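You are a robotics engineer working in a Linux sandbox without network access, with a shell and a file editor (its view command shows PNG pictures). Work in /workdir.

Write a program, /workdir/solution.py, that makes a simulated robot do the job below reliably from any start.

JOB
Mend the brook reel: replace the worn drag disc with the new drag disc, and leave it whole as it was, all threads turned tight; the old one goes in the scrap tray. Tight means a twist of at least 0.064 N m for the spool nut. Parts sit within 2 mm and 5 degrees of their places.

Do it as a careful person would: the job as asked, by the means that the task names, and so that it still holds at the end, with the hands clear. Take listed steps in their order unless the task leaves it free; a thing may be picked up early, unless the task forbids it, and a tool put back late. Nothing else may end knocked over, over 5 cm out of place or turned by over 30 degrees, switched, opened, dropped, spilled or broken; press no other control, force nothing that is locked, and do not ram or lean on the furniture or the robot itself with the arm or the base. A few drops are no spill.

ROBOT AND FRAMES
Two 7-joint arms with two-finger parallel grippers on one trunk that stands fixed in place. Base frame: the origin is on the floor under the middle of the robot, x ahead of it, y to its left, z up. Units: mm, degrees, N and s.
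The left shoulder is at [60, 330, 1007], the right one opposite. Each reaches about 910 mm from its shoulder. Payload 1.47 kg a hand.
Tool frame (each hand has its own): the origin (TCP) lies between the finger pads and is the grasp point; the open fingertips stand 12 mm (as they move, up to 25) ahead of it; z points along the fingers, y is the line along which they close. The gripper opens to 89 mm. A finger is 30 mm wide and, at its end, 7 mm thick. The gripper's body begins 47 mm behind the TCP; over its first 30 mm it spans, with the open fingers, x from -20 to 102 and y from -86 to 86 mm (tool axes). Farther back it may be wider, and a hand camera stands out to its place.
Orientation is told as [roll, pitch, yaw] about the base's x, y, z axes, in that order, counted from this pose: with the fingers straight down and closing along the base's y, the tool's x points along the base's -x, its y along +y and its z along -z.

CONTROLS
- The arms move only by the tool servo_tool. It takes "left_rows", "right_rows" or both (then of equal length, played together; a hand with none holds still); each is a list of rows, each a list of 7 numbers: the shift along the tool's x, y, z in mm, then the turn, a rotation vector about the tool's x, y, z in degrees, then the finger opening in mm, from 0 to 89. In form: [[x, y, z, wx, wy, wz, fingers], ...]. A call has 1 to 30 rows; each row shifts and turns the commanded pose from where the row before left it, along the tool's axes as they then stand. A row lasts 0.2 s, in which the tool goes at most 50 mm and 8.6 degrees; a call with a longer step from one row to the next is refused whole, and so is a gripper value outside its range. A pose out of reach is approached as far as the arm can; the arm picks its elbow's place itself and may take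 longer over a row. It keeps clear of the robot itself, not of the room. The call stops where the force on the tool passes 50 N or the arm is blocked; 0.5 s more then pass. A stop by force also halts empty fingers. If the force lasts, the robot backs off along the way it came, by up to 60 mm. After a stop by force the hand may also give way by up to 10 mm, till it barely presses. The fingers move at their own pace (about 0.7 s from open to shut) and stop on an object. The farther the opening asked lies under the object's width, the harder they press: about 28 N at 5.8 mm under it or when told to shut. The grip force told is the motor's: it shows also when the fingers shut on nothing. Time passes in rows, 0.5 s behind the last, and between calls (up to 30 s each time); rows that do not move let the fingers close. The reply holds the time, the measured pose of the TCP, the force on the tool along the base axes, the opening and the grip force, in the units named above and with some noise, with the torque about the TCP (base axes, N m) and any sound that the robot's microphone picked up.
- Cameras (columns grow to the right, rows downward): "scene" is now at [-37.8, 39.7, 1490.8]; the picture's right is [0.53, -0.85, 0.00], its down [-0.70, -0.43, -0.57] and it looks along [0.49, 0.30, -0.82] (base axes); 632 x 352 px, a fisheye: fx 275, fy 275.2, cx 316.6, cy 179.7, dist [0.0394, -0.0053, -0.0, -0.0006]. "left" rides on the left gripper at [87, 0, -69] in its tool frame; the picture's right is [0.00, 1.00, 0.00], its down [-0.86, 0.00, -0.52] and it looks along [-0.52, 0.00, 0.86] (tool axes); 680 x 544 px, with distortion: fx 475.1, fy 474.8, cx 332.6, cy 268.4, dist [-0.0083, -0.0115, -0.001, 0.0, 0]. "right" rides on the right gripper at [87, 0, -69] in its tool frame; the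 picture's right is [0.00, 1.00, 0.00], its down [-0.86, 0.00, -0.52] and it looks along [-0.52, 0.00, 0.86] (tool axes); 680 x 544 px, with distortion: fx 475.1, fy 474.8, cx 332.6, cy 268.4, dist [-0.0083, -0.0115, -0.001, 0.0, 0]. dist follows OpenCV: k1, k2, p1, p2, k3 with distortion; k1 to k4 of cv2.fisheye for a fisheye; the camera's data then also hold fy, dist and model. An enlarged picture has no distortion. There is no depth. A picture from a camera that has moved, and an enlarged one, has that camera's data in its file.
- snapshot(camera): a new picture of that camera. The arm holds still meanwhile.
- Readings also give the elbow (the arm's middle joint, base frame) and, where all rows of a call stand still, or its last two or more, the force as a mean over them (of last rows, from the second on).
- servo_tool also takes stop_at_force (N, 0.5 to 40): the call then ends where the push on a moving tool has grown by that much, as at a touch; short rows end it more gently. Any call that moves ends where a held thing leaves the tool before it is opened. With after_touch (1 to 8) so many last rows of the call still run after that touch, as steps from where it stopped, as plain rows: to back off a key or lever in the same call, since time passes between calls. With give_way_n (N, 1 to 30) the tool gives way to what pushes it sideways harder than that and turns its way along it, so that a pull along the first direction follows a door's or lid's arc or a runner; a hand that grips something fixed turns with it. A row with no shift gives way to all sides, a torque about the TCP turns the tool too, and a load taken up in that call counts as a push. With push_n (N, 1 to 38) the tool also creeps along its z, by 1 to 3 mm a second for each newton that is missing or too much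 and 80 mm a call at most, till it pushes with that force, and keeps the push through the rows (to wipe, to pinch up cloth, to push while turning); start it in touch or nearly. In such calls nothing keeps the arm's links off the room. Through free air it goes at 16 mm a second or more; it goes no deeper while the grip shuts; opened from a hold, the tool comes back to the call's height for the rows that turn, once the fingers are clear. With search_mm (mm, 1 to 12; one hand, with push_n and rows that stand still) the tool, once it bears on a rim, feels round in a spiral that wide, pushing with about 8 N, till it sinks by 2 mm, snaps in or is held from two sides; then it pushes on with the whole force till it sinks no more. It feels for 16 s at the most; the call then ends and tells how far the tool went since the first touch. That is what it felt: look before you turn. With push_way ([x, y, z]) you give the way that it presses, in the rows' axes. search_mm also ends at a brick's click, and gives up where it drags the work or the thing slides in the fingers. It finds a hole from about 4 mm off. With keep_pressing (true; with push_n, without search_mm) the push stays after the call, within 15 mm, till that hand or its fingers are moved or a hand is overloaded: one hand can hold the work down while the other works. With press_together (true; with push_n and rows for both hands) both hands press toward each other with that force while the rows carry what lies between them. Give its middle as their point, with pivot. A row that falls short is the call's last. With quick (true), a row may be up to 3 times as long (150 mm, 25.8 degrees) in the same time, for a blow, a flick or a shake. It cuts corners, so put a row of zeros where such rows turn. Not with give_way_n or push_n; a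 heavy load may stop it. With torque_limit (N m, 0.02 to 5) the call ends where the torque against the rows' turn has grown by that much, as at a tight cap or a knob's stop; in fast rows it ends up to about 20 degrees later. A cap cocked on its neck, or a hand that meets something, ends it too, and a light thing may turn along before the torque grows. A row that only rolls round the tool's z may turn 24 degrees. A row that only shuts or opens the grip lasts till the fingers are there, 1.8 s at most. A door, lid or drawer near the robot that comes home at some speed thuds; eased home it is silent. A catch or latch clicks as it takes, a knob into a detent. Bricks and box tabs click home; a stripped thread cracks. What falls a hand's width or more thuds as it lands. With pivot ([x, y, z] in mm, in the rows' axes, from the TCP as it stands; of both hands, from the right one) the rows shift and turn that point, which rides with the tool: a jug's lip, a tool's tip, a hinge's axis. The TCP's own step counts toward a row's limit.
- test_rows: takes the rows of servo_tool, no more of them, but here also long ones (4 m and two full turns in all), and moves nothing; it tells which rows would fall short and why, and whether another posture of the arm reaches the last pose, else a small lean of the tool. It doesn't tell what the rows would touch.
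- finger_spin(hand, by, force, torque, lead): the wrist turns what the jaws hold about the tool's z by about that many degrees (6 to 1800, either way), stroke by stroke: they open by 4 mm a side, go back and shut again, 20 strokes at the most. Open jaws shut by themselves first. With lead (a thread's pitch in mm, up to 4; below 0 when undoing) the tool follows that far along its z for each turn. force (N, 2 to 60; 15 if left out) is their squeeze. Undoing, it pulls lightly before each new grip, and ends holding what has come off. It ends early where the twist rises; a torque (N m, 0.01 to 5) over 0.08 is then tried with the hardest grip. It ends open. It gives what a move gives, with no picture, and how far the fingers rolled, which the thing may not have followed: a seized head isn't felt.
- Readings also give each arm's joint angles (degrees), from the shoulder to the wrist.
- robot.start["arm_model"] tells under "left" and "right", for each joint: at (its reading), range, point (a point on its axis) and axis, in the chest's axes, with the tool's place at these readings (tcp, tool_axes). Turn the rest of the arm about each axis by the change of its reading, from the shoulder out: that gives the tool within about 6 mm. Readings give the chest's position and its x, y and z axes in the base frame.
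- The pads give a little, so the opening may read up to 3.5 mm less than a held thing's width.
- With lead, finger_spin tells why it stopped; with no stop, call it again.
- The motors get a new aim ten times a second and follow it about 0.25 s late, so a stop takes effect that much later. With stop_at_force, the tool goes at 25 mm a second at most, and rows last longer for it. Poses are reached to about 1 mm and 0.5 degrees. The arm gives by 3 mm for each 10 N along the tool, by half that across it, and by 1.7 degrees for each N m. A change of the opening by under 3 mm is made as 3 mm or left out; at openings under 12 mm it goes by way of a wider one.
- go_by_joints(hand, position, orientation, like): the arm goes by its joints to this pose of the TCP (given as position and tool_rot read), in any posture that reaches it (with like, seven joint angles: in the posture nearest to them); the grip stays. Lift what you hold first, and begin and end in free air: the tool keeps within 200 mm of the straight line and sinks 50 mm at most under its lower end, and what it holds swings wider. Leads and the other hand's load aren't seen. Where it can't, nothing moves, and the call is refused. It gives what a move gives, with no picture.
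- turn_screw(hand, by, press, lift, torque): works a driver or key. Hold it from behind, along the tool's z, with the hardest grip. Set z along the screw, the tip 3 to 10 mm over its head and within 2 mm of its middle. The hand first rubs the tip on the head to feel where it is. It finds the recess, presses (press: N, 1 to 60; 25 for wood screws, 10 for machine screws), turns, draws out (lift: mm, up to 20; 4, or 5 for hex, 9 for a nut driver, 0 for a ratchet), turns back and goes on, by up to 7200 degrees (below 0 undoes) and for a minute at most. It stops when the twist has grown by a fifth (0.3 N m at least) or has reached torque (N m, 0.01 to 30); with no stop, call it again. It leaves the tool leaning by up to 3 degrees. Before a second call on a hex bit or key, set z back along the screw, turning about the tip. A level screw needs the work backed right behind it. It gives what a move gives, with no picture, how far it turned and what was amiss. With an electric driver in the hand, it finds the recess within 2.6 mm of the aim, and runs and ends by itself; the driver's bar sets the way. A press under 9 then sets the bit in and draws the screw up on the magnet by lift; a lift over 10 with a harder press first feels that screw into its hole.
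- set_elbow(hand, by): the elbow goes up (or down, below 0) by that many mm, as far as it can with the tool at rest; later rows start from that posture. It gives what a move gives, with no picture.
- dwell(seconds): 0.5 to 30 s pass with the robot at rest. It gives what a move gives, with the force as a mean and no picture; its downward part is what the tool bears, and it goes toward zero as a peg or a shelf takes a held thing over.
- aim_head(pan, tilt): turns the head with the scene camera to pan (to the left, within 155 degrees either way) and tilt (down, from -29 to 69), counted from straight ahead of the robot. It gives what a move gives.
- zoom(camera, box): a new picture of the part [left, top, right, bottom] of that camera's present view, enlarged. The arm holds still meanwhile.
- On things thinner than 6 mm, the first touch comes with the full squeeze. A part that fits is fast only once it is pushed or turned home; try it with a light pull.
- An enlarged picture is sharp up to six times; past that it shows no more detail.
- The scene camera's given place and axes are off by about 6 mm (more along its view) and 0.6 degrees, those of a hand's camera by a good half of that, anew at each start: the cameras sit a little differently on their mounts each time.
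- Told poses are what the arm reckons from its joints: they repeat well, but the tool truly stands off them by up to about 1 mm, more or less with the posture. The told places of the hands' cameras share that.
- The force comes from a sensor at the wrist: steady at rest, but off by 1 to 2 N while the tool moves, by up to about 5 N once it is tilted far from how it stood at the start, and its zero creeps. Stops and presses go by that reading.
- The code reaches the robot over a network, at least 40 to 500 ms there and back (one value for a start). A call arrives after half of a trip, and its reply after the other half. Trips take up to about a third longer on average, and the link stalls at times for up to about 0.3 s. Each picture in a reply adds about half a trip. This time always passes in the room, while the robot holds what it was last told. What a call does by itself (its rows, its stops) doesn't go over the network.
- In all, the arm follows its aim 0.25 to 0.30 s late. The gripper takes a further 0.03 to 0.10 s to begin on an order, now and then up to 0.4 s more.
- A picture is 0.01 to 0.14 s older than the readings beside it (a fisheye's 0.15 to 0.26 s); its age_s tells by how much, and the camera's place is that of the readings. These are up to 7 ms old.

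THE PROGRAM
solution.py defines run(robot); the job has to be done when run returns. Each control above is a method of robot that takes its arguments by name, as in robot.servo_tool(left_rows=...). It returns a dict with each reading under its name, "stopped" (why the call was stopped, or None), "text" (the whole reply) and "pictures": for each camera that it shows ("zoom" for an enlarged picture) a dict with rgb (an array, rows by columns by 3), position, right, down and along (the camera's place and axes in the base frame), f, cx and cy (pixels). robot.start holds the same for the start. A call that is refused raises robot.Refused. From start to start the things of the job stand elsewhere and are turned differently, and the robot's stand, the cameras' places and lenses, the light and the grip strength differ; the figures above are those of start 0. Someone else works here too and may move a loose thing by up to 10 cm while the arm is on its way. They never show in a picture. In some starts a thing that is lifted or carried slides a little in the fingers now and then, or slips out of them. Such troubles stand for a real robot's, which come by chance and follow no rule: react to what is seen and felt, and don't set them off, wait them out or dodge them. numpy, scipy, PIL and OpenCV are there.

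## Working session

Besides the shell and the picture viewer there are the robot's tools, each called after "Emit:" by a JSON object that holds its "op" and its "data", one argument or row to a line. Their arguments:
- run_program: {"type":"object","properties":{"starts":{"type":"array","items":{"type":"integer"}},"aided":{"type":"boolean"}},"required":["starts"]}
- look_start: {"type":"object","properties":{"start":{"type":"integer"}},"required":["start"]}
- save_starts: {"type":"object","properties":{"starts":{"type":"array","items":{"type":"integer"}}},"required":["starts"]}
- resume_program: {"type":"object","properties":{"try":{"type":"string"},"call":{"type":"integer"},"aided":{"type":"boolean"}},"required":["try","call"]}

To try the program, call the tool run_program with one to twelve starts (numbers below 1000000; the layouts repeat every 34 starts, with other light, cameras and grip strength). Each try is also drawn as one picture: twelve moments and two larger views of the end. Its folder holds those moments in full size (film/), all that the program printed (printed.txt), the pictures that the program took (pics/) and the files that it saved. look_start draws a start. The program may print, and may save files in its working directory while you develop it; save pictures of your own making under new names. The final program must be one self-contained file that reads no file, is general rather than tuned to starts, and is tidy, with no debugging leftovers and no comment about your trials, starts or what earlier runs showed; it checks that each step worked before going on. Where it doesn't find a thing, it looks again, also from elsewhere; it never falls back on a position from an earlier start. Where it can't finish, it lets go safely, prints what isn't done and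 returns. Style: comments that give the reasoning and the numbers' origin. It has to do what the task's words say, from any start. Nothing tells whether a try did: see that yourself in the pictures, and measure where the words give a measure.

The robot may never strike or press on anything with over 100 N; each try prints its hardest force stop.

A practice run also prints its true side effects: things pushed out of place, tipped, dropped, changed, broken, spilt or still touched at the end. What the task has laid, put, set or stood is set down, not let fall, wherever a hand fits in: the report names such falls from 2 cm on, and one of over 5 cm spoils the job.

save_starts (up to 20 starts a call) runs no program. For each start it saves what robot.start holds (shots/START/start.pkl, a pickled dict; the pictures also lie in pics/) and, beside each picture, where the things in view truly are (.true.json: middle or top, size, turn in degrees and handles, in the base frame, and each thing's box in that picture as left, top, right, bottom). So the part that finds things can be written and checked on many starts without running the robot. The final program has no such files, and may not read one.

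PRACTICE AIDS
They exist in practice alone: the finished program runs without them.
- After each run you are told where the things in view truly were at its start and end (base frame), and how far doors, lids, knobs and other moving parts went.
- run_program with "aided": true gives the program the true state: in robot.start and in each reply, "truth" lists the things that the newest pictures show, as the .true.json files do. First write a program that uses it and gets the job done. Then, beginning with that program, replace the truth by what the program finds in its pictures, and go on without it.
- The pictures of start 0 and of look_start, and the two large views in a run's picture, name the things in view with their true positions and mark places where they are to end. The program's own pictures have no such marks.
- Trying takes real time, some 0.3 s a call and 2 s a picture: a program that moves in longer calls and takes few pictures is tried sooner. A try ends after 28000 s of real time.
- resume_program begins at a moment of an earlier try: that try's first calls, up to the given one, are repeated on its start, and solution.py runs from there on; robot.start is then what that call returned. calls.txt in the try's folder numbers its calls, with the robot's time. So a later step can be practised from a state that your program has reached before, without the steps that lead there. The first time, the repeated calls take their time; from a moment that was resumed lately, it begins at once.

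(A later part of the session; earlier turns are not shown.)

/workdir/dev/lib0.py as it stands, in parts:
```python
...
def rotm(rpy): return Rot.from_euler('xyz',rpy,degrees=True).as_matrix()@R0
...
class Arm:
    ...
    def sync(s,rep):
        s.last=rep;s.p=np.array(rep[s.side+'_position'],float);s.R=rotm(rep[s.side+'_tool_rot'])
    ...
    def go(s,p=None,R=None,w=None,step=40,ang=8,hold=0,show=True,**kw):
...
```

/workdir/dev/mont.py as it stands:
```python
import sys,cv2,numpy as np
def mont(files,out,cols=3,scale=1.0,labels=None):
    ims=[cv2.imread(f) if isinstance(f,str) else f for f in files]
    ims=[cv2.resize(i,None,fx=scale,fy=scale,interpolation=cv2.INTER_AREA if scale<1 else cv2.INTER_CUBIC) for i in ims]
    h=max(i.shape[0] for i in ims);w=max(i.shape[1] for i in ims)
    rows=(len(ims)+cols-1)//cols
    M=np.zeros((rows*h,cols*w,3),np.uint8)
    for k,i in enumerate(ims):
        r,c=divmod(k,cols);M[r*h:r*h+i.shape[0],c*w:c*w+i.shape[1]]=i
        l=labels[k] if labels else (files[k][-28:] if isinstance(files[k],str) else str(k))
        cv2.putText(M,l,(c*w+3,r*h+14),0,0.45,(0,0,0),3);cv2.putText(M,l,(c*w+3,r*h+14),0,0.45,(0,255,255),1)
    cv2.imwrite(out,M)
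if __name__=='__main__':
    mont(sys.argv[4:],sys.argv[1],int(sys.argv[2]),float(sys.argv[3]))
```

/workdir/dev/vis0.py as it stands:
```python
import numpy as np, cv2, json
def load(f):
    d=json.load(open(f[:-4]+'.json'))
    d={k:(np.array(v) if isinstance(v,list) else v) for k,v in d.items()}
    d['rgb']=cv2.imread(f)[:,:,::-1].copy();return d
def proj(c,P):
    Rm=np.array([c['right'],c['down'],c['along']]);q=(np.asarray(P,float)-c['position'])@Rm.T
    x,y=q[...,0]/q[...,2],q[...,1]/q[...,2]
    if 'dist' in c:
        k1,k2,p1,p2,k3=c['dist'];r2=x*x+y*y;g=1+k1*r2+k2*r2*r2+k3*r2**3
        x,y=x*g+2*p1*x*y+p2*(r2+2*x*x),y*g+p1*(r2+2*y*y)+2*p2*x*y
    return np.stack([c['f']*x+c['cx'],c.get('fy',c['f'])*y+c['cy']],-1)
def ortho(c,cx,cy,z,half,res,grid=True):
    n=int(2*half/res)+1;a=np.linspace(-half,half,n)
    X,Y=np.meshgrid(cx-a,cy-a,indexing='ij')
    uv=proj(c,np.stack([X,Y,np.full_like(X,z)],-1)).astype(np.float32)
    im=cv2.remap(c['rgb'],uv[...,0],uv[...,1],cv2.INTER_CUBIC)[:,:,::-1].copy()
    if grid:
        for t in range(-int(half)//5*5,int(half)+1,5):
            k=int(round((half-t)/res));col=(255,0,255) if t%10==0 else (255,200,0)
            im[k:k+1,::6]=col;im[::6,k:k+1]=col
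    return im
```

Emit:
{"op": "run_program", "data": {
  "starts": [0,1,3,7,10,13,14,18],
  "aided": true
}}

```text
start 0: the program ran to its end; ended at 34 s after 31 calls; force stops 0; side effects: none; picture: runs/013_start0/film.png
truly, at the start (base frame, mm): new drag disc middle [662.0, -185.0, 734.0], turned 69.0 degrees; reel spool middle [710.0, -55.0, 759.0], turned -130.0 degrees; spool nut middle [710.0, -55.0, 775.0], turned -90.0 degrees; scrap tray top [649.0, 141.0, 734.0], turned -73.0 degrees; paste tub middle [610.0, 340.0, 746.0], turned -78.0 degrees; scrap tray middle [649.0, 141.0, 741.0], turned -73.0 degrees; exhaust header middle [616.0, -405.0, 745.0], turned -80.0 degrees; leader packet middle [700.0, 334.0, 744.0], turned -98.0 degrees
truly, at the end (base frame, mm): new drag disc middle [662.0, -185.0, 734.0], turned 69.0 degrees; reel spool middle [710.0, -55.0, 759.0], turned -130.0 degrees; spool nut middle [710.0, -55.0, 775.0], turned -90.0 degrees; scrap tray top [649.0, 141.0, 734.0], turned -73.0 degrees; reel frame middle [716.0, -55.0, 754.0], turned -90.0 degrees; roll cage middle [700.0, -390.0, 753.0], turned -85.0 degrees; exhaust header middle [616.0, -405.0, 745.0], turned -80.0 degrees; parachute pack middle [795.0, -390.0, 739.0], turned -75.0 degrees; racing seat middle [700.0, -475.0, 747.0], turned -100.0 degrees; paste tub middle [610.0, 340.0, 746.0], turned -78.0 degrees; wind deflector middle [615.0, -484.0, 739.0], turned -104.0 degrees; brook reel leaflet middle [882.0, -2.0, 863.0], turned -90.0 degrees; thin wheel middle [795.0, -477.0, 751.0], turned -90.0 degrees; leader packet middle [700.0, 334.0, 744.0], turned -98.0 degrees; scrap tray middle [649.0, 141.0, 741.0], turned -73.0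 degrees; fuel tank middle [700.0, -560.0, 737.0], turned -82.0 degrees
truly, parts that move: brown carton right bottom flap turns from 90 (shut) to 0 (open) degrees: -0 at the start, -0 to -0 on the way, -0 at the end; brown carton back bottom flap turns from 90 (shut) to 0 (open) degrees: 0 at the start, 0 to 0 on the way, 0 at the end; brown carton right wall turns from 90 (shut) to 0 (open) degrees: 2 at the start, 2 to 2 on the way, 2 at the end; brown carton back wall turns from 90 (shut) to 0 (open) degrees: 178 at the start, 178 to 178 on the way, 178 at the end
{'side': 'right', 'touch': [699.8, -85.1, 810.9], 'w': 7.2, 'J': [168.9, -84.6, -90.0, 57.6, -85.6, 92.9, -133.4]} [882.0, -2.0, 863.0] -90.0

start 1: the program ran to its end; ended at 39 s after 32 calls; force stops 0; side effects: none; picture: runs/013_start1/film.png
truly, at the start (base frame, mm): new drag disc middle [637.0, -114.0, 734.0], turned 142.0 degrees; reel spool middle [710.0, 45.0, 759.0], turned -130.0 degrees; spool nut middle [710.0, 45.0, 775.0], turned -90.0 degrees; scrap tray top [733.0, 200.0, 734.0], turned -91.0 degrees; exhaust header middle [616.0, -305.0, 745.0], turned -80.0 degrees; wind deflector middle [615.0, -384.0, 739.0], turned -104.0 degrees; roll cage middle [700.0, -290.0, 753.0], turned -85.0 degrees; paste tub middle [610.0, 440.0, 746.0], turned -78.0 degrees
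truly, at the end (base frame, mm): new drag disc middle [637.0, -114.0, 734.0], turned 142.0 degrees; reel spool middle [710.0, 45.0, 759.0], turned -130.0 degrees; spool nut middle [710.0, 45.0, 775.0], turned -90.0 degrees; scrap tray top [733.0, 200.0, 734.0], turned -91.0 degrees; reel frame middle [716.0, 45.0, 754.0], turned -90.0 degrees; roll cage middle [700.0, -290.0, 753.0], turned -85.0 degrees; exhaust header middle [616.0, -305.0, 745.0], turned -80.0 degrees; parachute pack middle [795.0, -290.0, 739.0], turned -75.0 degrees; racing seat middle [700.0, -375.0, 747.0], turned -100.0 degrees; wind deflector middle [615.0, -384.0, 739.0], turned -104.0 degrees; thin wheel middle [795.0, -377.0, 751.0], turned -90.0 degrees; brook reel leaflet middle [916.0, 71.0, 863.0], turned -86.0 degrees; paste tub middle [610.0, 440.0, 746.0], turned -78.0 degrees; scrap tray middle [733.0, 200.0, 741.0], turned -91.0 degrees; fuel tank middle [700.0, -460.0, 737.0], turned -82.0 degrees; small wing middle [608.0, -470.0, 738.0], turned -95.0 degrees
truly, parts that move: brown carton right bottom flap turns from 90 (shut) to 0 (open) degrees: -0 at the start, -0 to -0 on the way, -0 at the end
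{'side': 'left', 'touch': [710.5, 45.2, 809.2], 'w': 6.8, 'J': [28.8, 63.9, -12.6, 45.0, 12.0, 72.1, -160.6]} [916.0, 71.0, 863.0] -86.0

start 3: the program ran to its end; ended at 36 s after 31 calls; force stops 0; side effects: none; picture: runs/013_start3/film.png
truly, at the start (base frame, mm): new drag disc middle [555.0, -106.0, 734.0], turned 72.0 degrees; reel spool middle [710.0, -55.0, 759.0], turned -130.0 degrees; spool nut middle [710.0, -55.0, 775.0], turned -90.0 degrees; scrap tray top [694.0, 175.0, 734.0], turned -89.0 degrees; exhaust header middle [616.0, -405.0, 745.0], turned -80.0 degrees; roll cage middle [700.0, -390.0, 753.0], turned -85.0 degrees; wind deflector middle [615.0, -484.0, 739.0], turned -104.0 degrees; racing seat middle [700.0, -475.0, 747.0], turned -100.0 degrees; parachute pack middle [795.0, -390.0, 739.0], turned -75.0 degrees; paste tub middle [610.0, 340.0, 746.0], turned -78.0 degrees; small wing middle [608.0, -570.0, 738.0], turned -95.0 degrees; thin wheel middle [795.0, -477.0, 751.0], turned -90.0 degrees; reel frame middle [716.0, -55.0, 754.0], turned -90.0 degrees; fuel tank middle [700.0, -560.0, 737.0], turned -82.0 degrees; scrap tray middle [694.0, 175.0, 741.0], turned -89.0 degrees; leader packet middle [700.0, 334.0, 744.0], turned -98.0 degrees
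truly, at the end (base frame, mm): new drag disc middle [555.0, -106.0, 734.0], turned 72.0 degrees; reel spool middle [710.0, -55.0, 759.0], turned -130.0 degrees; spool nut middle [710.0, -55.0, 775.0], turned -90.0 degrees; scrap tray top [694.0, 175.0, 734.0], turned -89.0 degrees; reel frame middle [716.0, -55.0, 754.0], turned -90.0 degrees; paste tub middle [610.0, 340.0, 746.0], turned -78.0 degrees; exhaust header middle [616.0, -405.0, 745.0], turned -80.0 degrees; roll cage middle [700.0, -390.0, 753.0], turned -85.0 degrees; leader packet middle [700.0, 334.0, 744.0], turned -98.0 degrees; scrap tray middle [694.0, 175.0, 741.0], turned -89.0 degrees; parachute pack middle [795.0, -390.0, 739.0], turned -75.0 degrees; wind deflector middle [615.0, -484.0, 739.0], turned -104.0 degrees; brook reel leaflet middle [917.0, -22.0, 863.0], turned -82.0 degrees; brown carton back bottom flap middle [604.0, 540.0, 741.0], turned to 0.0 degrees (shut 90.0, open 0.0); racing seat middle [700.0, -475.0, 747.0], turned -100.0 degrees; brown carton back wall middle [685.0, 540.0, 741.0], turned to 178.0 degrees (shut 90.0, open 0.0)
truly, parts that move: brown carton right bottom flap turns from 90 (shut) to 0 (open) degrees: -0 at the start, -0 to -0 on the way, -0 at the end; brown carton back bottom flap turns from 90 (shut) to 0 (open) degrees: 0 at the start, 0 to 0 on the way, 0 at the end; brown carton right wall turns from 90 (shut) to 0 (open) degrees: 2 at the start, 2 to 2 on the way, 2 at the end; brown carton back wall turns from 90 (shut) to 0 (open) degrees: 178 at the start, 178 to 178 on the way, 178 at the end
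{'side': 'right', 'touch': [700.0, -85.8, 811.6], 'w': 7.1, 'J': [168.3, -84.8, -89.7, 58.3, -85.9, 92.8, -132.9]} [917.0, -22.0, 863.0] -82.0

start 7: the program ran to its end; ended at 41 s after 32 calls; force stops 0; side effects: none; picture: runs/013_start7/film.png
truly, at the start (base frame, mm): new drag disc middle [680.0, 34.0, 734.0], turned 48.0 degrees; reel spool middle [710.0, -55.0, 759.0], turned -130.0 degrees; spool nut middle [710.0, -55.0, 775.0], turned -90.0 degrees; scrap tray top [589.0, 69.0, 734.0], turned -70.0 degrees; exhaust header middle [616.0, -405.0, 745.0], turned -80.0 degrees; roll cage middle [700.0, -390.0, 753.0], turned -85.0 degrees; wind deflector middle [615.0, -484.0, 739.0], turned -104.0 degrees; racing seat middle [700.0, -475.0, 747.0], turned -100.0 degrees; scrap tray middle [589.0, 69.0, 741.0], turned -70.0 degrees; parachute pack middle [795.0, -390.0, 739.0], turned -75.0 degrees; small wing middle [608.0, -570.0, 738.0], turned -95.0 degrees; reel frame middle [716.0, -55.0, 754.0], turned -90.0 degrees; thin wheel middle [795.0, -477.0, 751.0], turned -90.0 degrees; paste tub middle [610.0, 340.0, 746.0], turned -78.0 degrees; fuel tank middle [700.0, -560.0, 737.0], turned -82.0 degrees; thin wheel middle [795.0, -549.0, 751.0], turned -90.0 degrees
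truly, at the end (base frame, mm): new drag disc middle [680.0, 34.0, 734.0], turned 48.0 degrees; reel spool middle [710.0, -55.0, 759.0], turned -130.0 degrees; spool nut middle [710.0, -55.0, 775.0], turned -90.0 degrees; scrap tray top [589.0, 69.0, 734.0], turned -70.0 degrees; reel frame middle [716.0, -55.0, 754.0], turned -90.0 degrees; scrap tray middle [589.0, 69.0, 741.0], turned -70.0 degrees; brook reel leaflet middle [875.0, -7.0, 863.0], turned -91.0 degrees; leader packet middle [700.0, 334.0, 744.0], turned -98.0 degrees; exhaust header middle [616.0, -405.0, 745.0], turned -80.0 degrees; nymph case middle [800.0, 338.0, 743.0], turned -84.0 degrees; wind deflector middle [615.0, -484.0, 739.0], turned -104.0 degrees; roll cage middle [700.0, -390.0, 753.0], turned -85.0 degrees; small wing middle [608.0, -570.0, 738.0], turned -95.0 degrees; racing seat middle [700.0, -475.0, 747.0], turned -100.0 degrees; parachute pack middle [795.0, -390.0, 739.0], turned -75.0 degrees
truly, parts that move: brown carton right bottom flap turns from 90 (shut) to 0 (open) degrees: -0 at the start, -0 to -0 on the way, -0 at the end; brown carton back bottom flap turns from 90 (shut) to 0 (open) degrees: 0 at the start, 0 to 0 on the way, 0 at the end; brown carton right wall turns from 90 (shut) to 0 (open) degrees: 2 at the start, 2 to 2 on the way, 2 at the end; brown carton back wall turns from 90 (shut) to 0 (open) degrees: 178 at the start, 178 to 178 on the way, 178 at the end
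{'side': 'right', 'touch': [699.7, -85.1, 811.7], 'w': 6.8, 'J': [168.4, -82.7, -93.3, 58.4, -82.2, 90.8, -133.2]} [875.0, -7.0, 863.0] -91.0

start 10: the program ran to its end; ended at 41 s after 31 calls; force stops 0; side effects: none; picture: runs/013_start10/film.png
truly, at the start (base frame, mm): new drag disc middle [627.0, 170.0, 734.0], turned -175.0 degrees; reel spool middle [710.0, 45.0, 759.0], turned -130.0 degrees; spool nut middle [710.0, 45.0, 775.0], turned -90.0 degrees; scrap tray top [662.0, -88.0, 734.0], turned -176.0 degrees; scrap tray middle [662.0, -88.0, 741.0], turned -176.0 degrees; exhaust header middle [616.0, -305.0, 745.0], turned -80.0 degrees; roll cage middle [700.0, -290.0, 753.0], turned -85.0 degrees; wind deflector middle [615.0, -384.0, 739.0], turned -104.0 degrees; paste tub middle [610.0, 440.0, 746.0], turned -78.0 degrees; reel frame middle [716.0, 45.0, 754.0], turned -90.0 degrees
truly, at the end (base frame, mm): new drag disc middle [627.0, 170.0, 734.0], turned -175.0 degrees; reel spool middle [710.0, 45.0, 759.0], turned -130.0 degrees; spool nut middle [710.0, 45.0, 775.0], turned -90.0 degrees; scrap tray top [662.0, -88.0, 734.0], turned -176.0 degrees; reel frame middle [716.0, 45.0, 754.0], turned -90.0 degrees; scrap tray middle [662.0, -88.0, 741.0], turned -176.0 degrees; paste tub middle [610.0, 440.0, 746.0], turned -78.0 degrees; leader packet middle [700.0, 434.0, 744.0], turned -98.0 degrees; exhaust header middle [616.0, -305.0, 745.0], turned -80.0 degrees; brook reel leaflet middle [915.0, 20.0, 863.0], turned -94.0 degrees; wind deflector middle [615.0, -384.0, 739.0], turned -104.0 degrees; nymph case middle [800.0, 438.0, 743.0], turned -84.0 degrees; small wing middle [608.0, -470.0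, 738.0], turned -95.0 degrees; roll cage middle [700.0, -290.0, 753.0], turned -85.0 degrees; racing seat middle [700.0, -375.0, 747.0], turned -100.0 degrees; fuel tank middle [700.0, -460.0, 737.0], turned -82.0 degrees
truly, parts that move: brown carton right bottom flap turns from 90 (shut) to 0 (open) degrees: -0 at the start, -0 to -0 on the way, -0 at the end
{'side': 'left', 'touch': [710.4, 45.3, 809.2], 'w': 7.2, 'J': [27.0, 63.5, -8.2, 45.3, 7.8, 71.7, -158.9]} [915.0, 20.0, 863.0] -94.0

start 13: the program ran to its end; ended at 32 s after 31 calls; force stops 0; side effects: none; picture: runs/013_start13/film.png
truly, at the start (base frame, mm): new drag disc middle [739.0, 272.0, 734.0], turned 21.0 degrees; reel spool middle [710.0, 95.0, 759.0], turned -130.0 degrees; spool nut middle [710.0, 95.0, 775.0], turned -90.0 degrees; scrap tray top [603.0, 260.0, 734.0], turned -115.0 degrees; scrap tray middle [603.0, 260.0, 741.0], turned -115.0 degrees; paste tub middle [610.0, 490.0, 746.0], turned -78.0 degrees; leader packet middle [700.0, 484.0, 744.0], turned -98.0 degrees; exhaust header middle [616.0, -255.0, 745.0], turned -80.0 degrees
truly, at the end (base frame, mm): new drag disc middle [739.0, 272.0, 734.0], turned 21.0 degrees; reel spool middle [710.0, 94.0, 759.0], turned -130.0 degrees; spool nut middle [710.0, 94.0, 775.0], turned -90.0 degrees; scrap tray top [603.0, 260.0, 734.0], turned -115.0 degrees; scrap tray middle [603.0, 260.0, 741.0], turned -115.0 degrees; reel frame middle [716.0, 94.0, 754.0], turned -90.0 degrees; leader packet middle [700.0, 484.0, 744.0], turned -98.0 degrees; paste tub middle [610.0, 490.0, 746.0], turned -78.0 degrees; nymph case middle [800.0, 488.0, 743.0], turned -84.0 degrees; brook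 reel leaflet middle [886.0, 57.0, 863.0], turned -91.0 degrees; exhaust header middle [616.0, -255.0, 745.0], turned -80.0 degrees; wind deflector middle [615.0, -334.0, 739.0], turned -104.0 degrees; small wing middle [608.0, -420.0, 738.0], turned -95.0 degrees; roll cage middle [700.0, -240.0, 753.0], turned -85.0 degrees; racing seat middle [700.0, -325.0, 747.0], turned -100.0 degrees; fuel tank middle [700.0, -410.0, 737.0], turned -82.0 degrees
{'side': 'left', 'touch': [708.1, 91.8, 809.0], 'w': 7.6, 'J': [-128.5, -88.9, 82.6, 56.8, 93.6, 96.1, 84.6]} [886.0, 57.0, 863.0] -91.0

start 14: the program ran to its end; ended at 52 s after 31 calls; force stops 0; side effects: none; picture: runs/013_start14/film.png
truly, at the start (base frame, mm): new drag disc middle [796.0, 181.0, 734.0], turned 164.0 degrees; reel spool middle [710.0, 95.0, 759.0], turned -130.0 degrees; spool nut middle [710.0, 95.0, 775.0], turned -90.0 degrees; scrap tray top [648.0, 231.0, 734.0], turned -76.0 degrees; exhaust header middle [616.0, -255.0, 745.0], turned -80.0 degrees; roll cage middle [700.0, -240.0, 753.0], turned -85.0 degrees; reel frame middle [716.0, 95.0, 754.0], turned -90.0 degrees; wind deflector middle [615.0, -334.0, 739.0], turned -104.0 degrees; racing seat middle [700.0, -325.0, 747.0], turned -100.0 degrees; scrap tray middle [648.0, 231.0, 741.0], turned -76.0 degrees; parachute pack middle [795.0, -240.0, 739.0], turned -75.0 degrees; small wing middle [608.0, -420.0, 738.0], turned -95.0 degrees; paste tub middle [610.0, 490.0, 746.0], turned -78.0 degrees
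truly, at the end (base frame, mm): new drag disc middle [796.0, 181.0, 734.0], turned 164.0 degrees; reel spool middle [710.0, 95.0, 759.0], turned -130.0 degrees; spool nut middle [710.0, 95.0, 775.0], turned -90.0 degrees; scrap tray top [648.0, 231.0, 734.0], turned -76.0 degrees; scrap tray middle [648.0, 231.0, 741.0], turned -76.0 degrees; reel frame middle [716.0, 95.0, 754.0], turned -90.0 degrees; brook reel leaflet middle [949.0, 95.0, 863.0], turned -90.0 degrees; exhaust header middle [616.0, -255.0, 745.0], turned -80.0 degrees; wind deflector middle [615.0, -334.0, 739.0], turned -104.0 degrees; leader packet middle [700.0, 484.0, 744.0], turned -98.0 degrees; small wing middle [608.0, -420.0, 738.0], turned -95.0 degrees; paste tub middle [610.0, 490.0, 746.0], turned -78.0 degrees; nymph case middle [800.0, 488.0, 743.0], turned -84.0 degrees; roll cage middle [700.0, -240.0, 753.0], turned -85.0 degrees; racing seat middle [700.0, -325.0, 747.0], turned -100.0 degrees; fuel tank middle [700.0, -410.0, 737.0], turned -82.0 degrees
{'side': 'left', 'touch': [706.7, 97.9, 809.3], 'w': 7.3, 'J': [169.3, -77.8, -103.2, 56.5, -72.5, 86.2, -136.1]} [949.0, 95.0, 863.0] -90.0

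start 18: the program ran to its end; ended at 35 s after 31 calls; force stops 0; side effects: none; picture: runs/013_start18/film.png
truly, at the start (base frame, mm): new drag disc middle [637.0, 18.0, 734.0], turned -73.0 degrees; reel spool middle [710.0, 145.0, 759.0], turned -130.0 degrees; spool nut middle [710.0, 145.0, 775.0], turned -90.0 degrees; scrap tray top [682.0, 344.0, 734.0], turned -74.0 degrees; exhaust header middle [616.0, -205.0, 745.0], turned -80.0 degrees; roll cage middle [700.0, -190.0, 753.0], turned -85.0 degrees; wind deflector middle [615.0, -284.0, 739.0], turned -104.0 degrees; reel frame middle [716.0, 145.0, 754.0], turned -90.0 degrees; racing seat middle [700.0, -275.0, 747.0], turned -100.0 degrees; small wing middle [608.0, -370.0, 738.0], turned -95.0 degrees; parachute pack middle [795.0, -190.0, 739.0], turned -75.0 degrees
truly, at the end (base frame, mm): new drag disc middle [637.0, 18.0, 734.0], turned -73.0 degrees; reel spool middle [710.0, 145.0, 759.0], turned -130.0 degrees; spool nut middle [710.0, 145.0, 775.0], turned -90.0 degrees; scrap tray top [682.0, 344.0, 734.0], turned -74.0 degrees; reel frame middle [716.0, 145.0, 754.0], turned -90.0 degrees; roll cage middle [700.0, -190.0, 753.0], turned -85.0 degrees; exhaust header middle [616.0, -205.0, 745.0], turned -80.0 degrees; parachute pack middle [795.0, -190.0, 739.0], turned -75.0 degrees; wind deflector middle [615.0, -284.0, 739.0], turned -104.0 degrees; small wing middle [608.0, -370.0, 738.0], turned -95.0 degrees; racing seat middle [700.0, -275.0, 747.0], turned -100.0 degrees; brook reel leaflet middle [900.0, 254.0, 863.0], turned -85.0 degrees; scrap tray middle [682.0, 344.0, 741.0], turned -74.0 degrees; thin wheel middle [795.0, -277.0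, 751.0], turned -90.0 degrees; fuel tank middle [700.0, -360.0, 737.0], turned -82.0 degrees; thin wheel middle [795.0, -349.0, 751.0], turned -90.0 degrees
{'side': 'left', 'touch': [710.3, 144.9, 809.5], 'w': 7.1, 'J': [165.6, -67.1, -120.4, 63.6, -54.9, 75.8, -141.6]} [900.0, 254.0, 863.0] -85.0
```

```bash
cd /workdir; ls runs | tail -8; ls runs/013_start0/pics/*.png | tr '\n' ' '
```

```text
013_start0
013_start1
013_start10
013_start13
013_start14
013_start18
013_start3
013_start7
runs/013_start0/pics/000_left.png runs/013_start0/pics/000_right.png runs/013_start0/pics/000_scene.png runs/013_start0/pics/004_left.png runs/013_start0/pics/007_right.png runs/013_start0/pics/011_zoom.png runs/013_start0/pics/014_zoom.png runs/013_start0/pics/016_zoom.png runs/013_start0/pics/018_zoom.png runs/013_start0/pics/021_zoom.png runs/013_start0/pics/023_zoom.png runs/013_start0/pics/025_zoom.png runs/013_start0/pics/028_zoom.png runs/013_start0/pics/035_right.png runs/013_start0/pics/036_zoom.png 
```

```bash
cd /workdir; cat > dev/e10.py <<'E'
def run(robot):
    for s,sg in(('right',-1),('left',1)):
        A=Arm(robot,s)
        def J(tag):
            r=A.last;print(s,tag,np.round(np.array(r[s+'_position'])-A.p,1),r[s+'_tool_rot'],[int(v) for v in r[s+'_joint angles']],int(r[s+'_elbow'][2]),r['time_s'],r['stopped'])
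        rep=robot.go_by_joints(hand=s,position=[480,230*sg,980],orientation=[0,0,15*sg],like=[15,0,0,100,0,80,-150]);A.sync(rep);J('joints')
        for p,yaw in(([600,150,940],0),([710,55,850],0),([710,55,815],90),([710,55,815],0),([600,-50,790],0),([700,260,790],20),([600,300,790],30),([710,55,815],0),([480,230,980],15),([600,150,940],0),([710,55,850],0),([480,230,980],15)):
            A.go([p[0],p[1]*sg,p[2]],rotm([0,0,yaw*sg]),show=False)
            if s=='right':J(str(p))
        J('end')
E
cat dev/lib0.py dev/e10.py > solution.py
```

```text
(no output)
```

Emit:
{"op": "run_program", "data": {
  "starts": [3]
}}

```text
start 3: the program ran to its end; ended at 62 s after 26 calls; force stops 0; side effects: none; picture: runs/014_start3/film.png
truly, at the start (base frame, mm): new drag disc middle [555.0, -106.0, 734.0], turned 72.0 degrees; reel spool middle [710.0, -55.0, 759.0], turned -130.0 degrees; spool nut middle [710.0, -55.0, 775.0], turned -90.0 degrees; scrap tray top [694.0, 175.0, 734.0], turned -89.0 degrees; exhaust header middle [616.0, -405.0, 745.0], turned -80.0 degrees; roll cage middle [700.0, -390.0, 753.0], turned -85.0 degrees; wind deflector middle [615.0, -484.0, 739.0], turned -104.0 degrees; racing seat middle [700.0, -475.0, 747.0], turned -100.0 degrees; parachute pack middle [795.0, -390.0, 739.0], turned -75.0 degrees; paste tub middle [610.0, 340.0, 746.0], turned -78.0 degrees; small wing middle [608.0, -570.0, 738.0], turned -95.0 degrees; thin wheel middle [795.0, -477.0, 751.0], turned -90.0 degrees; reel frame middle [716.0, -55.0, 754.0], turned -90.0 degrees; fuel tank middle [700.0, -560.0, 737.0], turned -82.0 degrees; scrap tray middle [694.0, 175.0, 741.0], turned -89.0 degrees; leader packet middle [700.0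, 334.0, 744.0], turned -98.0 degrees
truly, at the end (base frame, mm): new drag disc middle [555.0, -106.0, 734.0], turned 72.0 degrees; reel spool middle [710.0, -55.0, 759.0], turned -130.0 degrees; spool nut middle [710.0, -55.0, 775.0], turned -90.0 degrees; scrap tray top [694.0, 175.0, 734.0], turned -89.0 degrees; paste tub middle [610.0, 340.0, 746.0], turned -78.0 degrees; exhaust header middle [616.0, -405.0, 745.0], turned -80.0 degrees; scrap tray middle [694.0, 175.0, 741.0], turned -89.0 degrees; leader packet middle [700.0, 334.0, 744.0], turned -98.0 degrees; roll cage middle [700.0, -390.0, 753.0], turned -85.0 degrees; wind deflector middle [615.0, -484.0, 739.0], turned -104.0 degrees; reel frame middle [716.0, -55.0, 754.0], turned -90.0 degrees; brown carton right bottom flap middle [608.0, 510.0, 734.0], turned to -0.0 degrees (shut 90.0, open 0.0); racing seat middle [700.0, -475.0, 747.0], turned -100.0 degrees; brown carton back bottom flap middle [604.0, 540.0, 741.0], turned to 0.0 degrees (shut 90.0, open 0.0); nymph case middle [800.0, 338.0, 743.0], turned -84.0 degrees; brown carton right wall middle [685.0, 510.0, 734.0], turned to 2.0 degrees (shut 90.0, open 0.0)
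truly, parts that move: brown carton right bottom flap turns from 90 (shut) to 0 (open) degrees: -0 at the start, -0 to -0 on the way, -0 at the end; brown carton back bottom flap turns from 90 (shut) to 0 (open) degrees: 0 at the start, 0 to 0 on the way, 0 at the end; brown carton right wall turns from 90 (shut) to 0 (open) degrees: 2 at the start, 2 to 2 on the way, 2 at the end; brown carton back wall turns from 90 (shut) to 0 (open) degrees: 178 at the start, 178 to 178 on the way, 178 at the end; brown carton back top flap turns from 90 (shut) to 0 (open) degrees: 0 at the start, 0 to 0 on the way, 0 at the end
right joints [0. 0. 0.] [0.2, 0.0, -14.9] [37, -8, -23, 123, -3, 64, -148] 1304 2.2 None
right [600, 150, 940] [-0.1 -1.2  0.6] [-0.3, 0.2, -0.4] [35, 21, -19, 94, 7, 65, -166] 1262 4.5 None
right [710, 55, 850] [-0.4 -1.2  0.4] [-0.2, 0.1, -0.3] [28, 59, -13, 45, 11, 75, -161] 1110 7.0 None
right [710, 55, 815] [ 0.1 -1.4 -0.2] [-0.3, -0.1, -90.1] [34, 63, -26, 47, 24, 73, -75] 1095 10.8 None
right [710, 55, 815] [-0.4 -1.7 -0.9] [-0.2, -0.1, -0.1] [28, 61, -12, 49, 11, 70, -161] 1104 13.9 None
right [600, -50, 790] [ 0.  -2.7 -0.7] [-0.3, -0.2, -0.3] [44, 49, -14, 74, 12, 57, -151] 1158 15.3 None
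right [700, 260, 790] [-0.9 -1.4  0.7] [-0.3, 0.0, -20.0] [20, 47, -19, 80, 17, 55, -163] 1169 18.6 None
right [600, 300, 790] [-0.5 -1.6  0.2] [-0.2, -0.1, -30.1] [26, 29, -24, 111, 17, 42, -158] 1237 20.7 None
right [710, 55, 815] [-0.4 -2.1 -0.7] [-0.3, -0.1, -0.1] [29, 61, -14, 49, 12, 70, -161] 1103 22.9 None
right [480, 230, 980] [-0.6 -0.7  0.2] [-0.2, -0.1, -15.0] [38, -8, -23, 123, -4, 64, -148] 1304 25.3 None
right [600, 150, 940] [-0.7 -1.6  0.8] [-0.2, 0.0, -0.2] [37, 21, -23, 95, 8, 65, -167] 1261 27.6 None
right [710, 55, 850] [-0.9 -1.8 -0.2] [-0.2, 0.1, -0.2] [29, 60, -15, 46, 14, 75, -161] 1110 29.4 None
right [480, 230, 980] [-0.5 -0.6  0.1] [-0.1, 0.2, -15.1] [40, -8, -25, 123, -4, 64, -148] 1304 32.5 None
right end [-0.5 -0.6  0.1] [-0.1, 0.2, -15.1] [40, -8, -25, 123, -4, 64, -148] 1304 32.5 None
left joints [0. 0. 0.] [0.2, 0.3, 15.2] [34, -7, -19, 122, -2, 64, -149] 1303 33.5 None
left end [-0.8  0.4  0.5] [-0.3, -0.3, 14.8] [40, -9, -25, 123, -4, 64, -148] 1304 62.0 None
```

```bash
cd /workdir; python3 - <<'E'
import sys,glob;sys.path.insert(0,'dev')
from mont import mont
import cv2
F=[]
for k in (0,1,2):
  for s in (1,3,7,10,13,14):
    z=sorted(glob.glob(f'runs/013_start{s}/pics/*zoom.png'));o=sorted(f for f in glob.glob(f'runs/013_start{s}/pics/*.png') if 'zoom' not in f)
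    F.append(cv2.resize(cv2.imread([z[1],z[-1],o[3]][k]),(680,544)))
mont(F,'/tmp/m.png',6,0.45)
E
```

```text
(no output)
```

View /tmp/m.png

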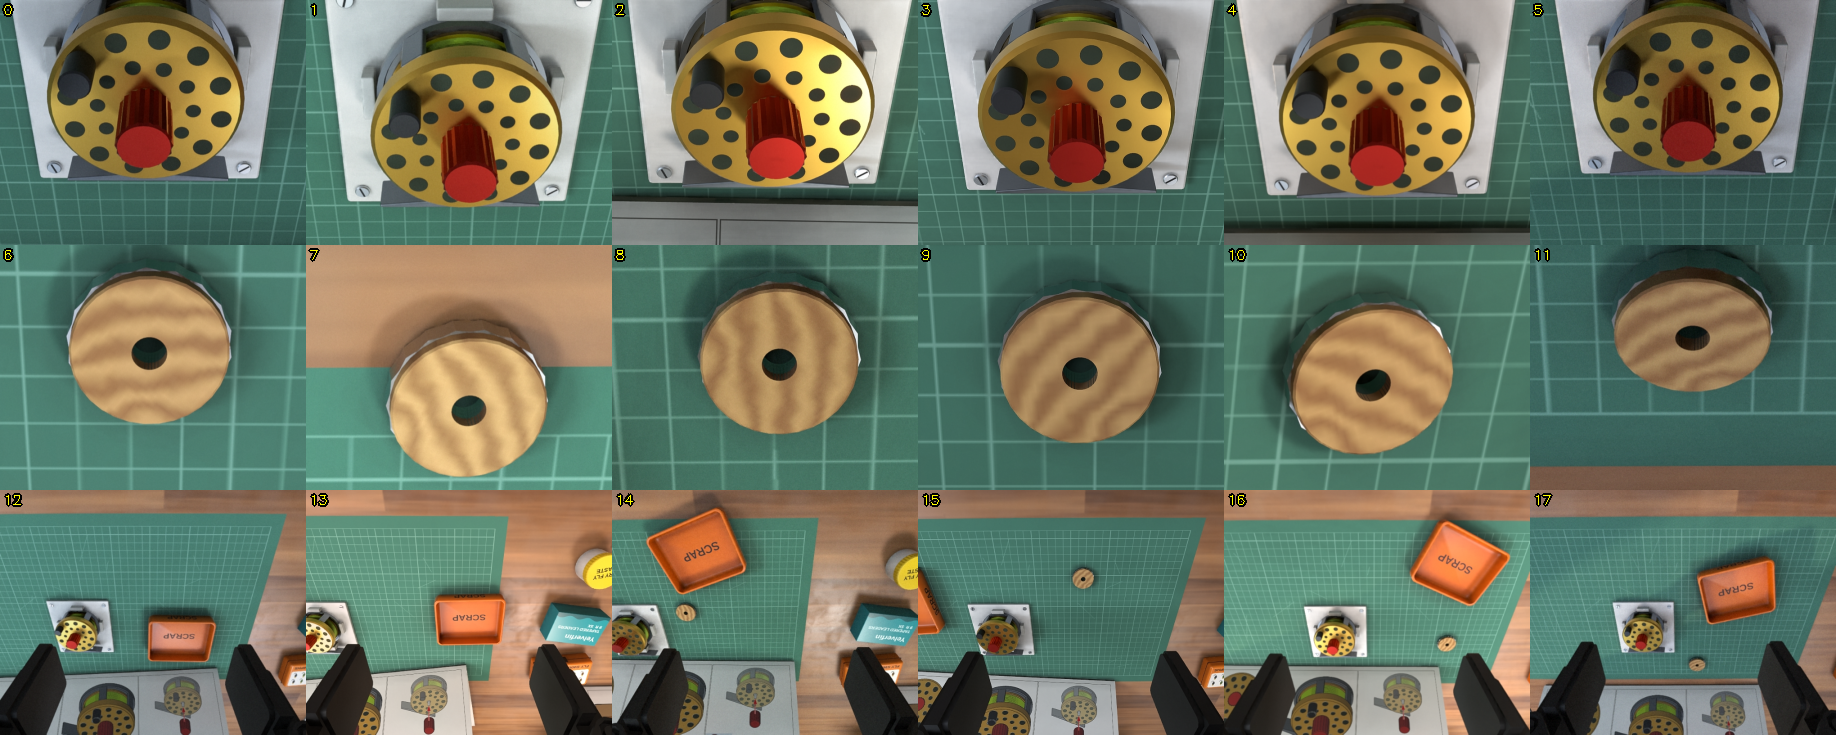

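```bash
cd /workdir; mkdir -p src; cat > src/10_head.py <<'E'
"""Mend the brook reel: change its drag disc and leave the reel whole and tight."""
from dataclasses import dataclass

import cv2
import numpy as np
from scipy.ndimage import gaussian_filter1d
from scipy.optimize import least_squares
from scipy.spatial.transform import Rotation

UP = np.array([0.0, 0.0, 1.0])


def turn(axis, degrees):
    """Rotation matrix about an axis of any length."""
    axis = np.asarray(axis, float)
    return Rotation.from_rotvec(axis / np.linalg.norm(axis) * degrees, degrees=True).as_matrix()


def from_rotvec(degrees):
    return Rotation.from_rotvec(degrees, degrees=True).as_matrix()


def to_rotvec(matrix):
    return Rotation.from_matrix(matrix).as_rotvec(degrees=True)


def wrap(degrees):
    return (degrees + 180.0) % 360.0 - 180.0


def heading(degrees):
    """Level unit vector at that angle from the base's x."""
    return np.array([np.cos(np.radians(degrees)), np.sin(np.radians(degrees)), 0.0])


def apart(a, b):
    """Distance of two points seen from above."""
    return float(np.hypot(a[0] - b[0], a[1] - b[1]))


@dataclass
class Pose:
    """A rigid frame. A part's frame lies in the middle of its top face, with z out of that face."""
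    R: np.ndarray
    t: np.ndarray

    def __matmul__(self, other):
        return Pose(self.R @ other.R, self.R @ other.t + self.t)

    def inverse(self):
        return Pose(self.R.T, -self.R.T @ self.t)

    def apply(self, points):
        return np.asarray(points, float) @ self.R.T + self.t

    def shifted(self, by):
        return Pose(self.R, self.t + by)

    @property
    def tilt(self):
        return float(np.degrees(np.arccos(np.clip(self.R[2, 2], -1, 1))))

    @property
    def yaw(self):
        return float(np.degrees(np.arctan2(self.R[1, 0], self.R[0, 0])))


def upright(point, yaw=0.0):
    return Pose(turn(UP, yaw), np.array(point, float))


E
cat > src/20_parts.py <<'E'
@dataclass(eq=False)
class Part:
    name: str
    width: float        # across the rim that the fingers take
    height: float       # from its foot to its top face
    tone: tuple         # weights of R, G and B that set its face off from what is around
    rings: np.ndarray   # circles on its face: x, y, radius, +1 if the tone rises outward, else -1


def dots(count, first, orbit, radius):
    return [(*(orbit * heading(k * 360 / count)[:2]), radius, 1) for k in range(first, count)]


NUT = Part("spool nut", 16.0, 18.0, (1, -1, 0), np.array([(0, 0, 7.4, -1)]))
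SPOOL = Part("spool", 59.0, 25.0, (1, 0, 0), np.array(dots(12, 1, 23.4, 3.12) + dots(10, 0, 14.45, 2.34)))
NEW = Part("new drag disc", 30.0, 8.0, (1, 0, -0.5), np.array([(0, 0, 14.0, -1), (0, 0, 3.2, 1)]))
WORN = Part("worn drag disc", 30.0, 8.0, (0.4, 0.6, 0), np.array([(0, 0, 14.3, 1), (0, 0, 3.2, -1)]))
KNOB = np.array([22.0, 0.0, 12.0])


E
cat > src/30_vision.py <<'E'
class View:
    """One picture of a hand camera, with the camera's pose put right by its calibrated mount."""

    def __init__(self, picture, mount):
        self.picture = picture
        self.rgb = np.asarray(picture["rgb"], np.float32)
        self.told = Pose(np.array([picture[k] for k in ("right", "down", "along")], float).T,
                         np.array(picture["position"], float))
        self.camera = self.told @ mount

    def project(self, points):
        """Pixels of base-frame points, by OpenCV's lens model; points far off the axis get -1."""
        pic = self.picture
        q = self.camera.inverse().apply(points)
        x, y = np.moveaxis(q[..., :2] / np.maximum(q[..., 2:], 1e-3), -1, 0)
        k1, k2, p1, p2, k3 = pic.get("dist", (0, 0, 0, 0, 0))
        r2 = np.minimum(x * x + y * y, 2.0)
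        gain = 1 + r2 * (k1 + r2 * (k2 + r2 * k3))
        u = pic["f"] * (x * gain + 2 * p1 * x * y + p2 * (r2 + 2 * x * x)) + pic["cx"]
        v = pic.get("fy", pic["f"]) * (y * gain + p1 * (r2 + 2 * y * y) + 2 * p2 * x * y) + pic["cy"]
        return np.where((r2 < 2.0)[..., None], np.stack([u, v], -1), -1).astype(np.float32)

    def grain(self, point):
        """Millimetres that one pixel covers at a point."""
        return float(np.linalg.norm(point - self.camera.t) / self.picture["f"])

    def sample(self, points, spacing=0.0):
        """Colours at a 2-D array of points, blurred to suit their spacing; NaN outside the picture."""
        blur = 0.5 * spacing / self.grain(points.reshape(-1, 3).mean(0))
        rgb = cv2.GaussianBlur(self.rgb, (0, 0), blur) if blur > 0.6 else self.rgb
        return cv2.remap(rgb, self.project(points), None, cv2.INTER_LINEAR, borderValue=(np.nan,) * 3)

    def plan(self, plane, half, spacing):
        """The picture laid flat on a plane, where circles are round: its points and their colours."""
        steps = np.arange(-half, half + spacing / 2, spacing)
        x, y = np.meshgrid(steps, steps)
        points = plane.apply(np.stack([x, y, np.zeros_like(x)], -1))
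        return points, self.sample(points, spacing)


def ring_points(part, gap):
    """Points about gap apart on the part's circles: each one's circle and its outward direction."""
    counts = np.maximum(12, (2 * np.pi * part.rings[:, 2] / gap).astype(int))
    angles = np.concatenate([np.arange(n) * 2 * np.pi / n for n in counts])
    return np.repeat(part.rings, counts, axis=0), np.stack([np.cos(angles), np.sin(angles)], -1)


def trace(view, part, pose, reach):
    """Find each circle's edge within reach of where the pose puts it.

    Returns the rays to the edge points (camera frame), their circles, and how many were sought.
    """
    rings, outward = ring_points(part, 0.8)
    step = max(0.04, view.grain(pose.t) / 3)
    offsets = np.arange(-reach - 8 * step, reach + 8.5 * step, step)

    def at(offset):
        flat = rings[:, None, :2] + outward[:, None] * (rings[:, 2:3] + offset)[..., None]
        return pose.apply(np.concatenate([flat, np.zeros_like(flat[..., :1])], -1))

    tone = view.sample(at(offsets[None])) @ np.array(part.tone, np.float32)
    slope = np.nan_to_num(gaussian_filter1d(tone, 2.5, axis=1, order=1) * rings[:, 3:])
    best = slope[:, 8:-8].argmax(1) + 8
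    before, peak, after = (slope[np.arange(len(best)), best + k] for k in (-1, 0, 1))
    # A slope of 1 is a step of some 8 grey levels, which is above the grain of these cameras.
    found = (peak > 1.0) & (peak >= before) & (peak >= after)
    nudge = 0.5 * (after - before) / np.maximum(2 * peak - before - after, 1e-6)
    edges = at((offsets[best] + step * np.clip(nudge, -0.5, 0.5))[:, None])[:, 0]
    return view.camera.inverse().apply(edges[found]), rings[found], len(rings)


def misfit(camera, pose, rays, rings):
    """How far (mm) each ray meets the part's face from its circle."""
    eye = pose.inverse() @ camera
    rays = rays @ eye.R.T
    hits = eye.t[:2] - rays[:, :2] * (eye.t[2] / rays[:, 2:])
    return np.linalg.norm(hits - rings[:, :2], axis=1) - rings[:, 2]


def fit(views, part, guess, free_height=False, free_tilt=False, reach=2.0):
    """Fit the part's circles to the edges in the views. Returns its pose and the share of edge that fits."""
    free = np.array([True, True, free_height, free_tilt, free_tilt, part is SPOOL])
    slack = max(0.15, 0.5 * max(view.grain(guess.t) for view in views))
    pose = guess

    def moved(values):
        step = np.zeros(6)
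        step[free] = values
        return pose @ Pose(from_rotvec(step[3:]), step[:3])

    def errors(values):
        trial = moved(values)
        return np.concatenate([misfit(v.camera, trial, rays, rings) for v, (rays, rings, _) in zip(views, edges)])

    for width in (reach, max(reach / 2, 3 * slack), 3 * slack):
        edges = [trace(view, part, pose, width) for view in views]
        if sum(len(rays) for rays, _, _ in edges) < 20:
            return pose, 0.0
        result = least_squares(errors, np.zeros(free.sum()), loss="cauchy", f_scale=max(slack, width / 4),
                               max_nfev=30)
        pose = moved(result.x)
    return pose, float(np.sum(np.abs(result.fun) < 1.5 * slack) / sum(n for _, _, n in edges))


def spot(view, part, plane, half, count=3):
    """Likely poses of a part whose face lies in a plane, within half of that plane's origin.

    Each place is scored by how well the tone's gradient points across the part's circles there.
    """
    spacing = max(0.3, view.grain(plane.t), half / 450)
    points, rgb = view.plan(plane, half + part.width / 2, spacing)
    tone = cv2.GaussianBlur(rgb @ np.array(part.tone, np.float32), (0, 0), 1.0)
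    slope = np.nan_to_num(np.stack(np.gradient(tone)[::-1]))
    slope /= np.hypot(*slope) + 3.0          # faint edges count nearly as much as glaring ones
    rings, outward = ring_points(part, spacing)
    size = int(part.width / 2 / spacing) + 2

    def stencil(yaw):
        spin = turn(UP, yaw)[:2, :2]
        cells = np.rint((rings[:, :2] + outward * rings[:, 2:3]) @ spin.T / spacing).astype(int) + size
        kernels = np.zeros((2, 2 * size + 1, 2 * size + 1), np.float32)
        for kernel, weights in zip(kernels, (outward @ spin.T * rings[:, 3:]).T):
            np.add.at(kernel, (cells[:, 1], cells[:, 0]), weights / len(rings))
        return kernels

    # The spool's outer dots repeat every 30 degrees; that places it, and its turn is settled after.
    yaws = range(0, 30, 4) if part is SPOOL else [0]
    score = np.max([sum(cv2.filter2D(s, -1, k) for s, k in zip(slope, stencil(yaw))) for yaw in yaws], axis=0)
    score[:size], score[-size:], score[:, :size], score[:, -size:] = -1, -1, -1, -1
    poses = []
    for _ in range(count):
        row, column = np.unravel_index(score.argmax(), score.shape)
        if score[row, column] < 0.1:
            break
        pose = Pose(plane.R, points[row, column])
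        if part is SPOOL:
            patch = slope[:, row - size:row + size + 1, column - size:column + size + 1]
            yaw = max(range(0, 360, 2), key=lambda angle: np.sum(patch * stencil(angle)))
            pose = pose @ upright((0, 0, 0), yaw)
        poses.append(pose)
        cv2.circle(score, (int(column), int(row)), size, -1, -1)
    return poses


def calibrate(views, part, guess):
    """The camera's true seat on its mount, from views of one part that stands upright and still.

    Turning the wrist between the views shows where the camera sits across the tool. Along the tool
    only a known height shows it, so the guess must have the part's true height.
    Returns the mount (camera frame), the part's pose and the median misfit in mm.
    """
    edges = [trace(view, part, pose, 0.5)[:2] for view, pose in views]

    def unpack(x):
        return Pose(from_rotvec(x[3:6]), x[:3]), guess @ upright((x[6], x[7], 0), x[8])

    def errors(x):
        mount, pose = unpack(x)
        # The mounts are told to sit within some 4 mm and 0.4 degrees; that holds what the views leave open.
        prior = 0.2 * x / (4, 4, 4, 0.4, 0.4, 0.4, 50, 50, 50)
        return np.concatenate([misfit(v.told @ mount, pose, *e) for (v, _), e in zip(views, edges)] + [prior])

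    rough = least_squares(errors, np.zeros(9), loss="soft_l1")
    result = least_squares(errors, rough.x, loss="cauchy", f_scale=0.2)
    return *unpack(result.x), float(np.median(np.abs(result.fun)))


E
cat > dev/V.py <<'E'
import sys,glob,json,time,os
sys.path.insert(0,'/workdir/dev')
from vis0 import load
from mont import mont
for _f in sorted(glob.glob('/workdir/src/*.py')): exec(compile(open(_f).read(),_f,'exec'))
np.set_printoptions(precision=2,suppress=True,linewidth=200)
I=Pose(np.eye(3),np.zeros(3))
def draw(v,part,pose,crop=True,col=(255,0,255),im=None):
    im=np.clip(v.rgb,0,255).astype(np.uint8)[:,:,::-1].copy() if im is None else im
    r,o=ring_points(part,1.0);P=pose.apply(np.c_[r[:,:2]+o*r[:,2:3],0*r[:,0]])
    for u in v.project(P): cv2.circle(im,(int(u[0]*8),int(u[1]*8)),6,col,-1,cv2.LINE_AA,3)
    return im
E
cat > dev/t1.py <<'E'
from V import *
for s in (1,10,0,3,7,13,14,18):
    d=f'runs/013_start{s}/';D=json.load(open(d+'data.json'));T=D['T'];c=np.array(T['spool nut']['centre'])-[0,0,9]
    Z=[View(load(f),I) for f in sorted(glob.glob(d+'pics/*zoom.png'))]
    vs=[];t0=time.time()
    for v in Z[:8]:
        g=spot(v,SPOOL,upright(c),15,1)
        if not g: continue
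        p,q=fit([v],SPOOL,g[0],True,True);vs.append((v,p));
        if s==1:print(p.t,round(p.yaw,2),round(p.tilt,2),round(q,2))
    z=D['touch'][2]-25.1-18 if s in(1,10,13,14,18) else 766
    m,p,e=calibrate(vs,SPOOL,upright([*vs[0][1].t[:2],z],vs[0][1].yaw))
    print(s,m.t,to_rotvec(m.R),p.t-c,round(p.yaw,2),round(e,3),round(time.time()-t0,1))
    for v in Z:v.camera=v.told@m
    if s in(1,10):
        for v in Z[:8]:
            pp,q=fit([v],SPOOL,p,True,True);pn,qn=fit([v],NUT,p.shifted([0,0,18]),True)
            print('   ',pp.t-p.t,round(pp.yaw-p.yaw,2),round(pp.tilt,2),round(q,2),'nut',pn.t-p.t,round(qn,2))
        pn,qn=fit(Z[:8],NUT,p.shifted([0,0,18]),True);print('nut',pn.t-p.t,qn,np.median(np.concatenate([misfit(v.camera,pn,*trace(v,NUT,pn,0.5)[:2]) for v in Z[:8]])))
E
PYTHONPATH=dev python3 dev/t1.py
```

```text
Traceback (most recent call last):
  File "/workdir/dev/t1.py", line 1, in <module>
    from V import *
  File "/workdir/dev/V.py", line 3, in <module>
    from vis0 import load
  File "/workdir/dev/vis0.py", line 1, in <module>
    import numpy as np, cv2, json
ModuleNotFoundError: No module named 'cv2'
```

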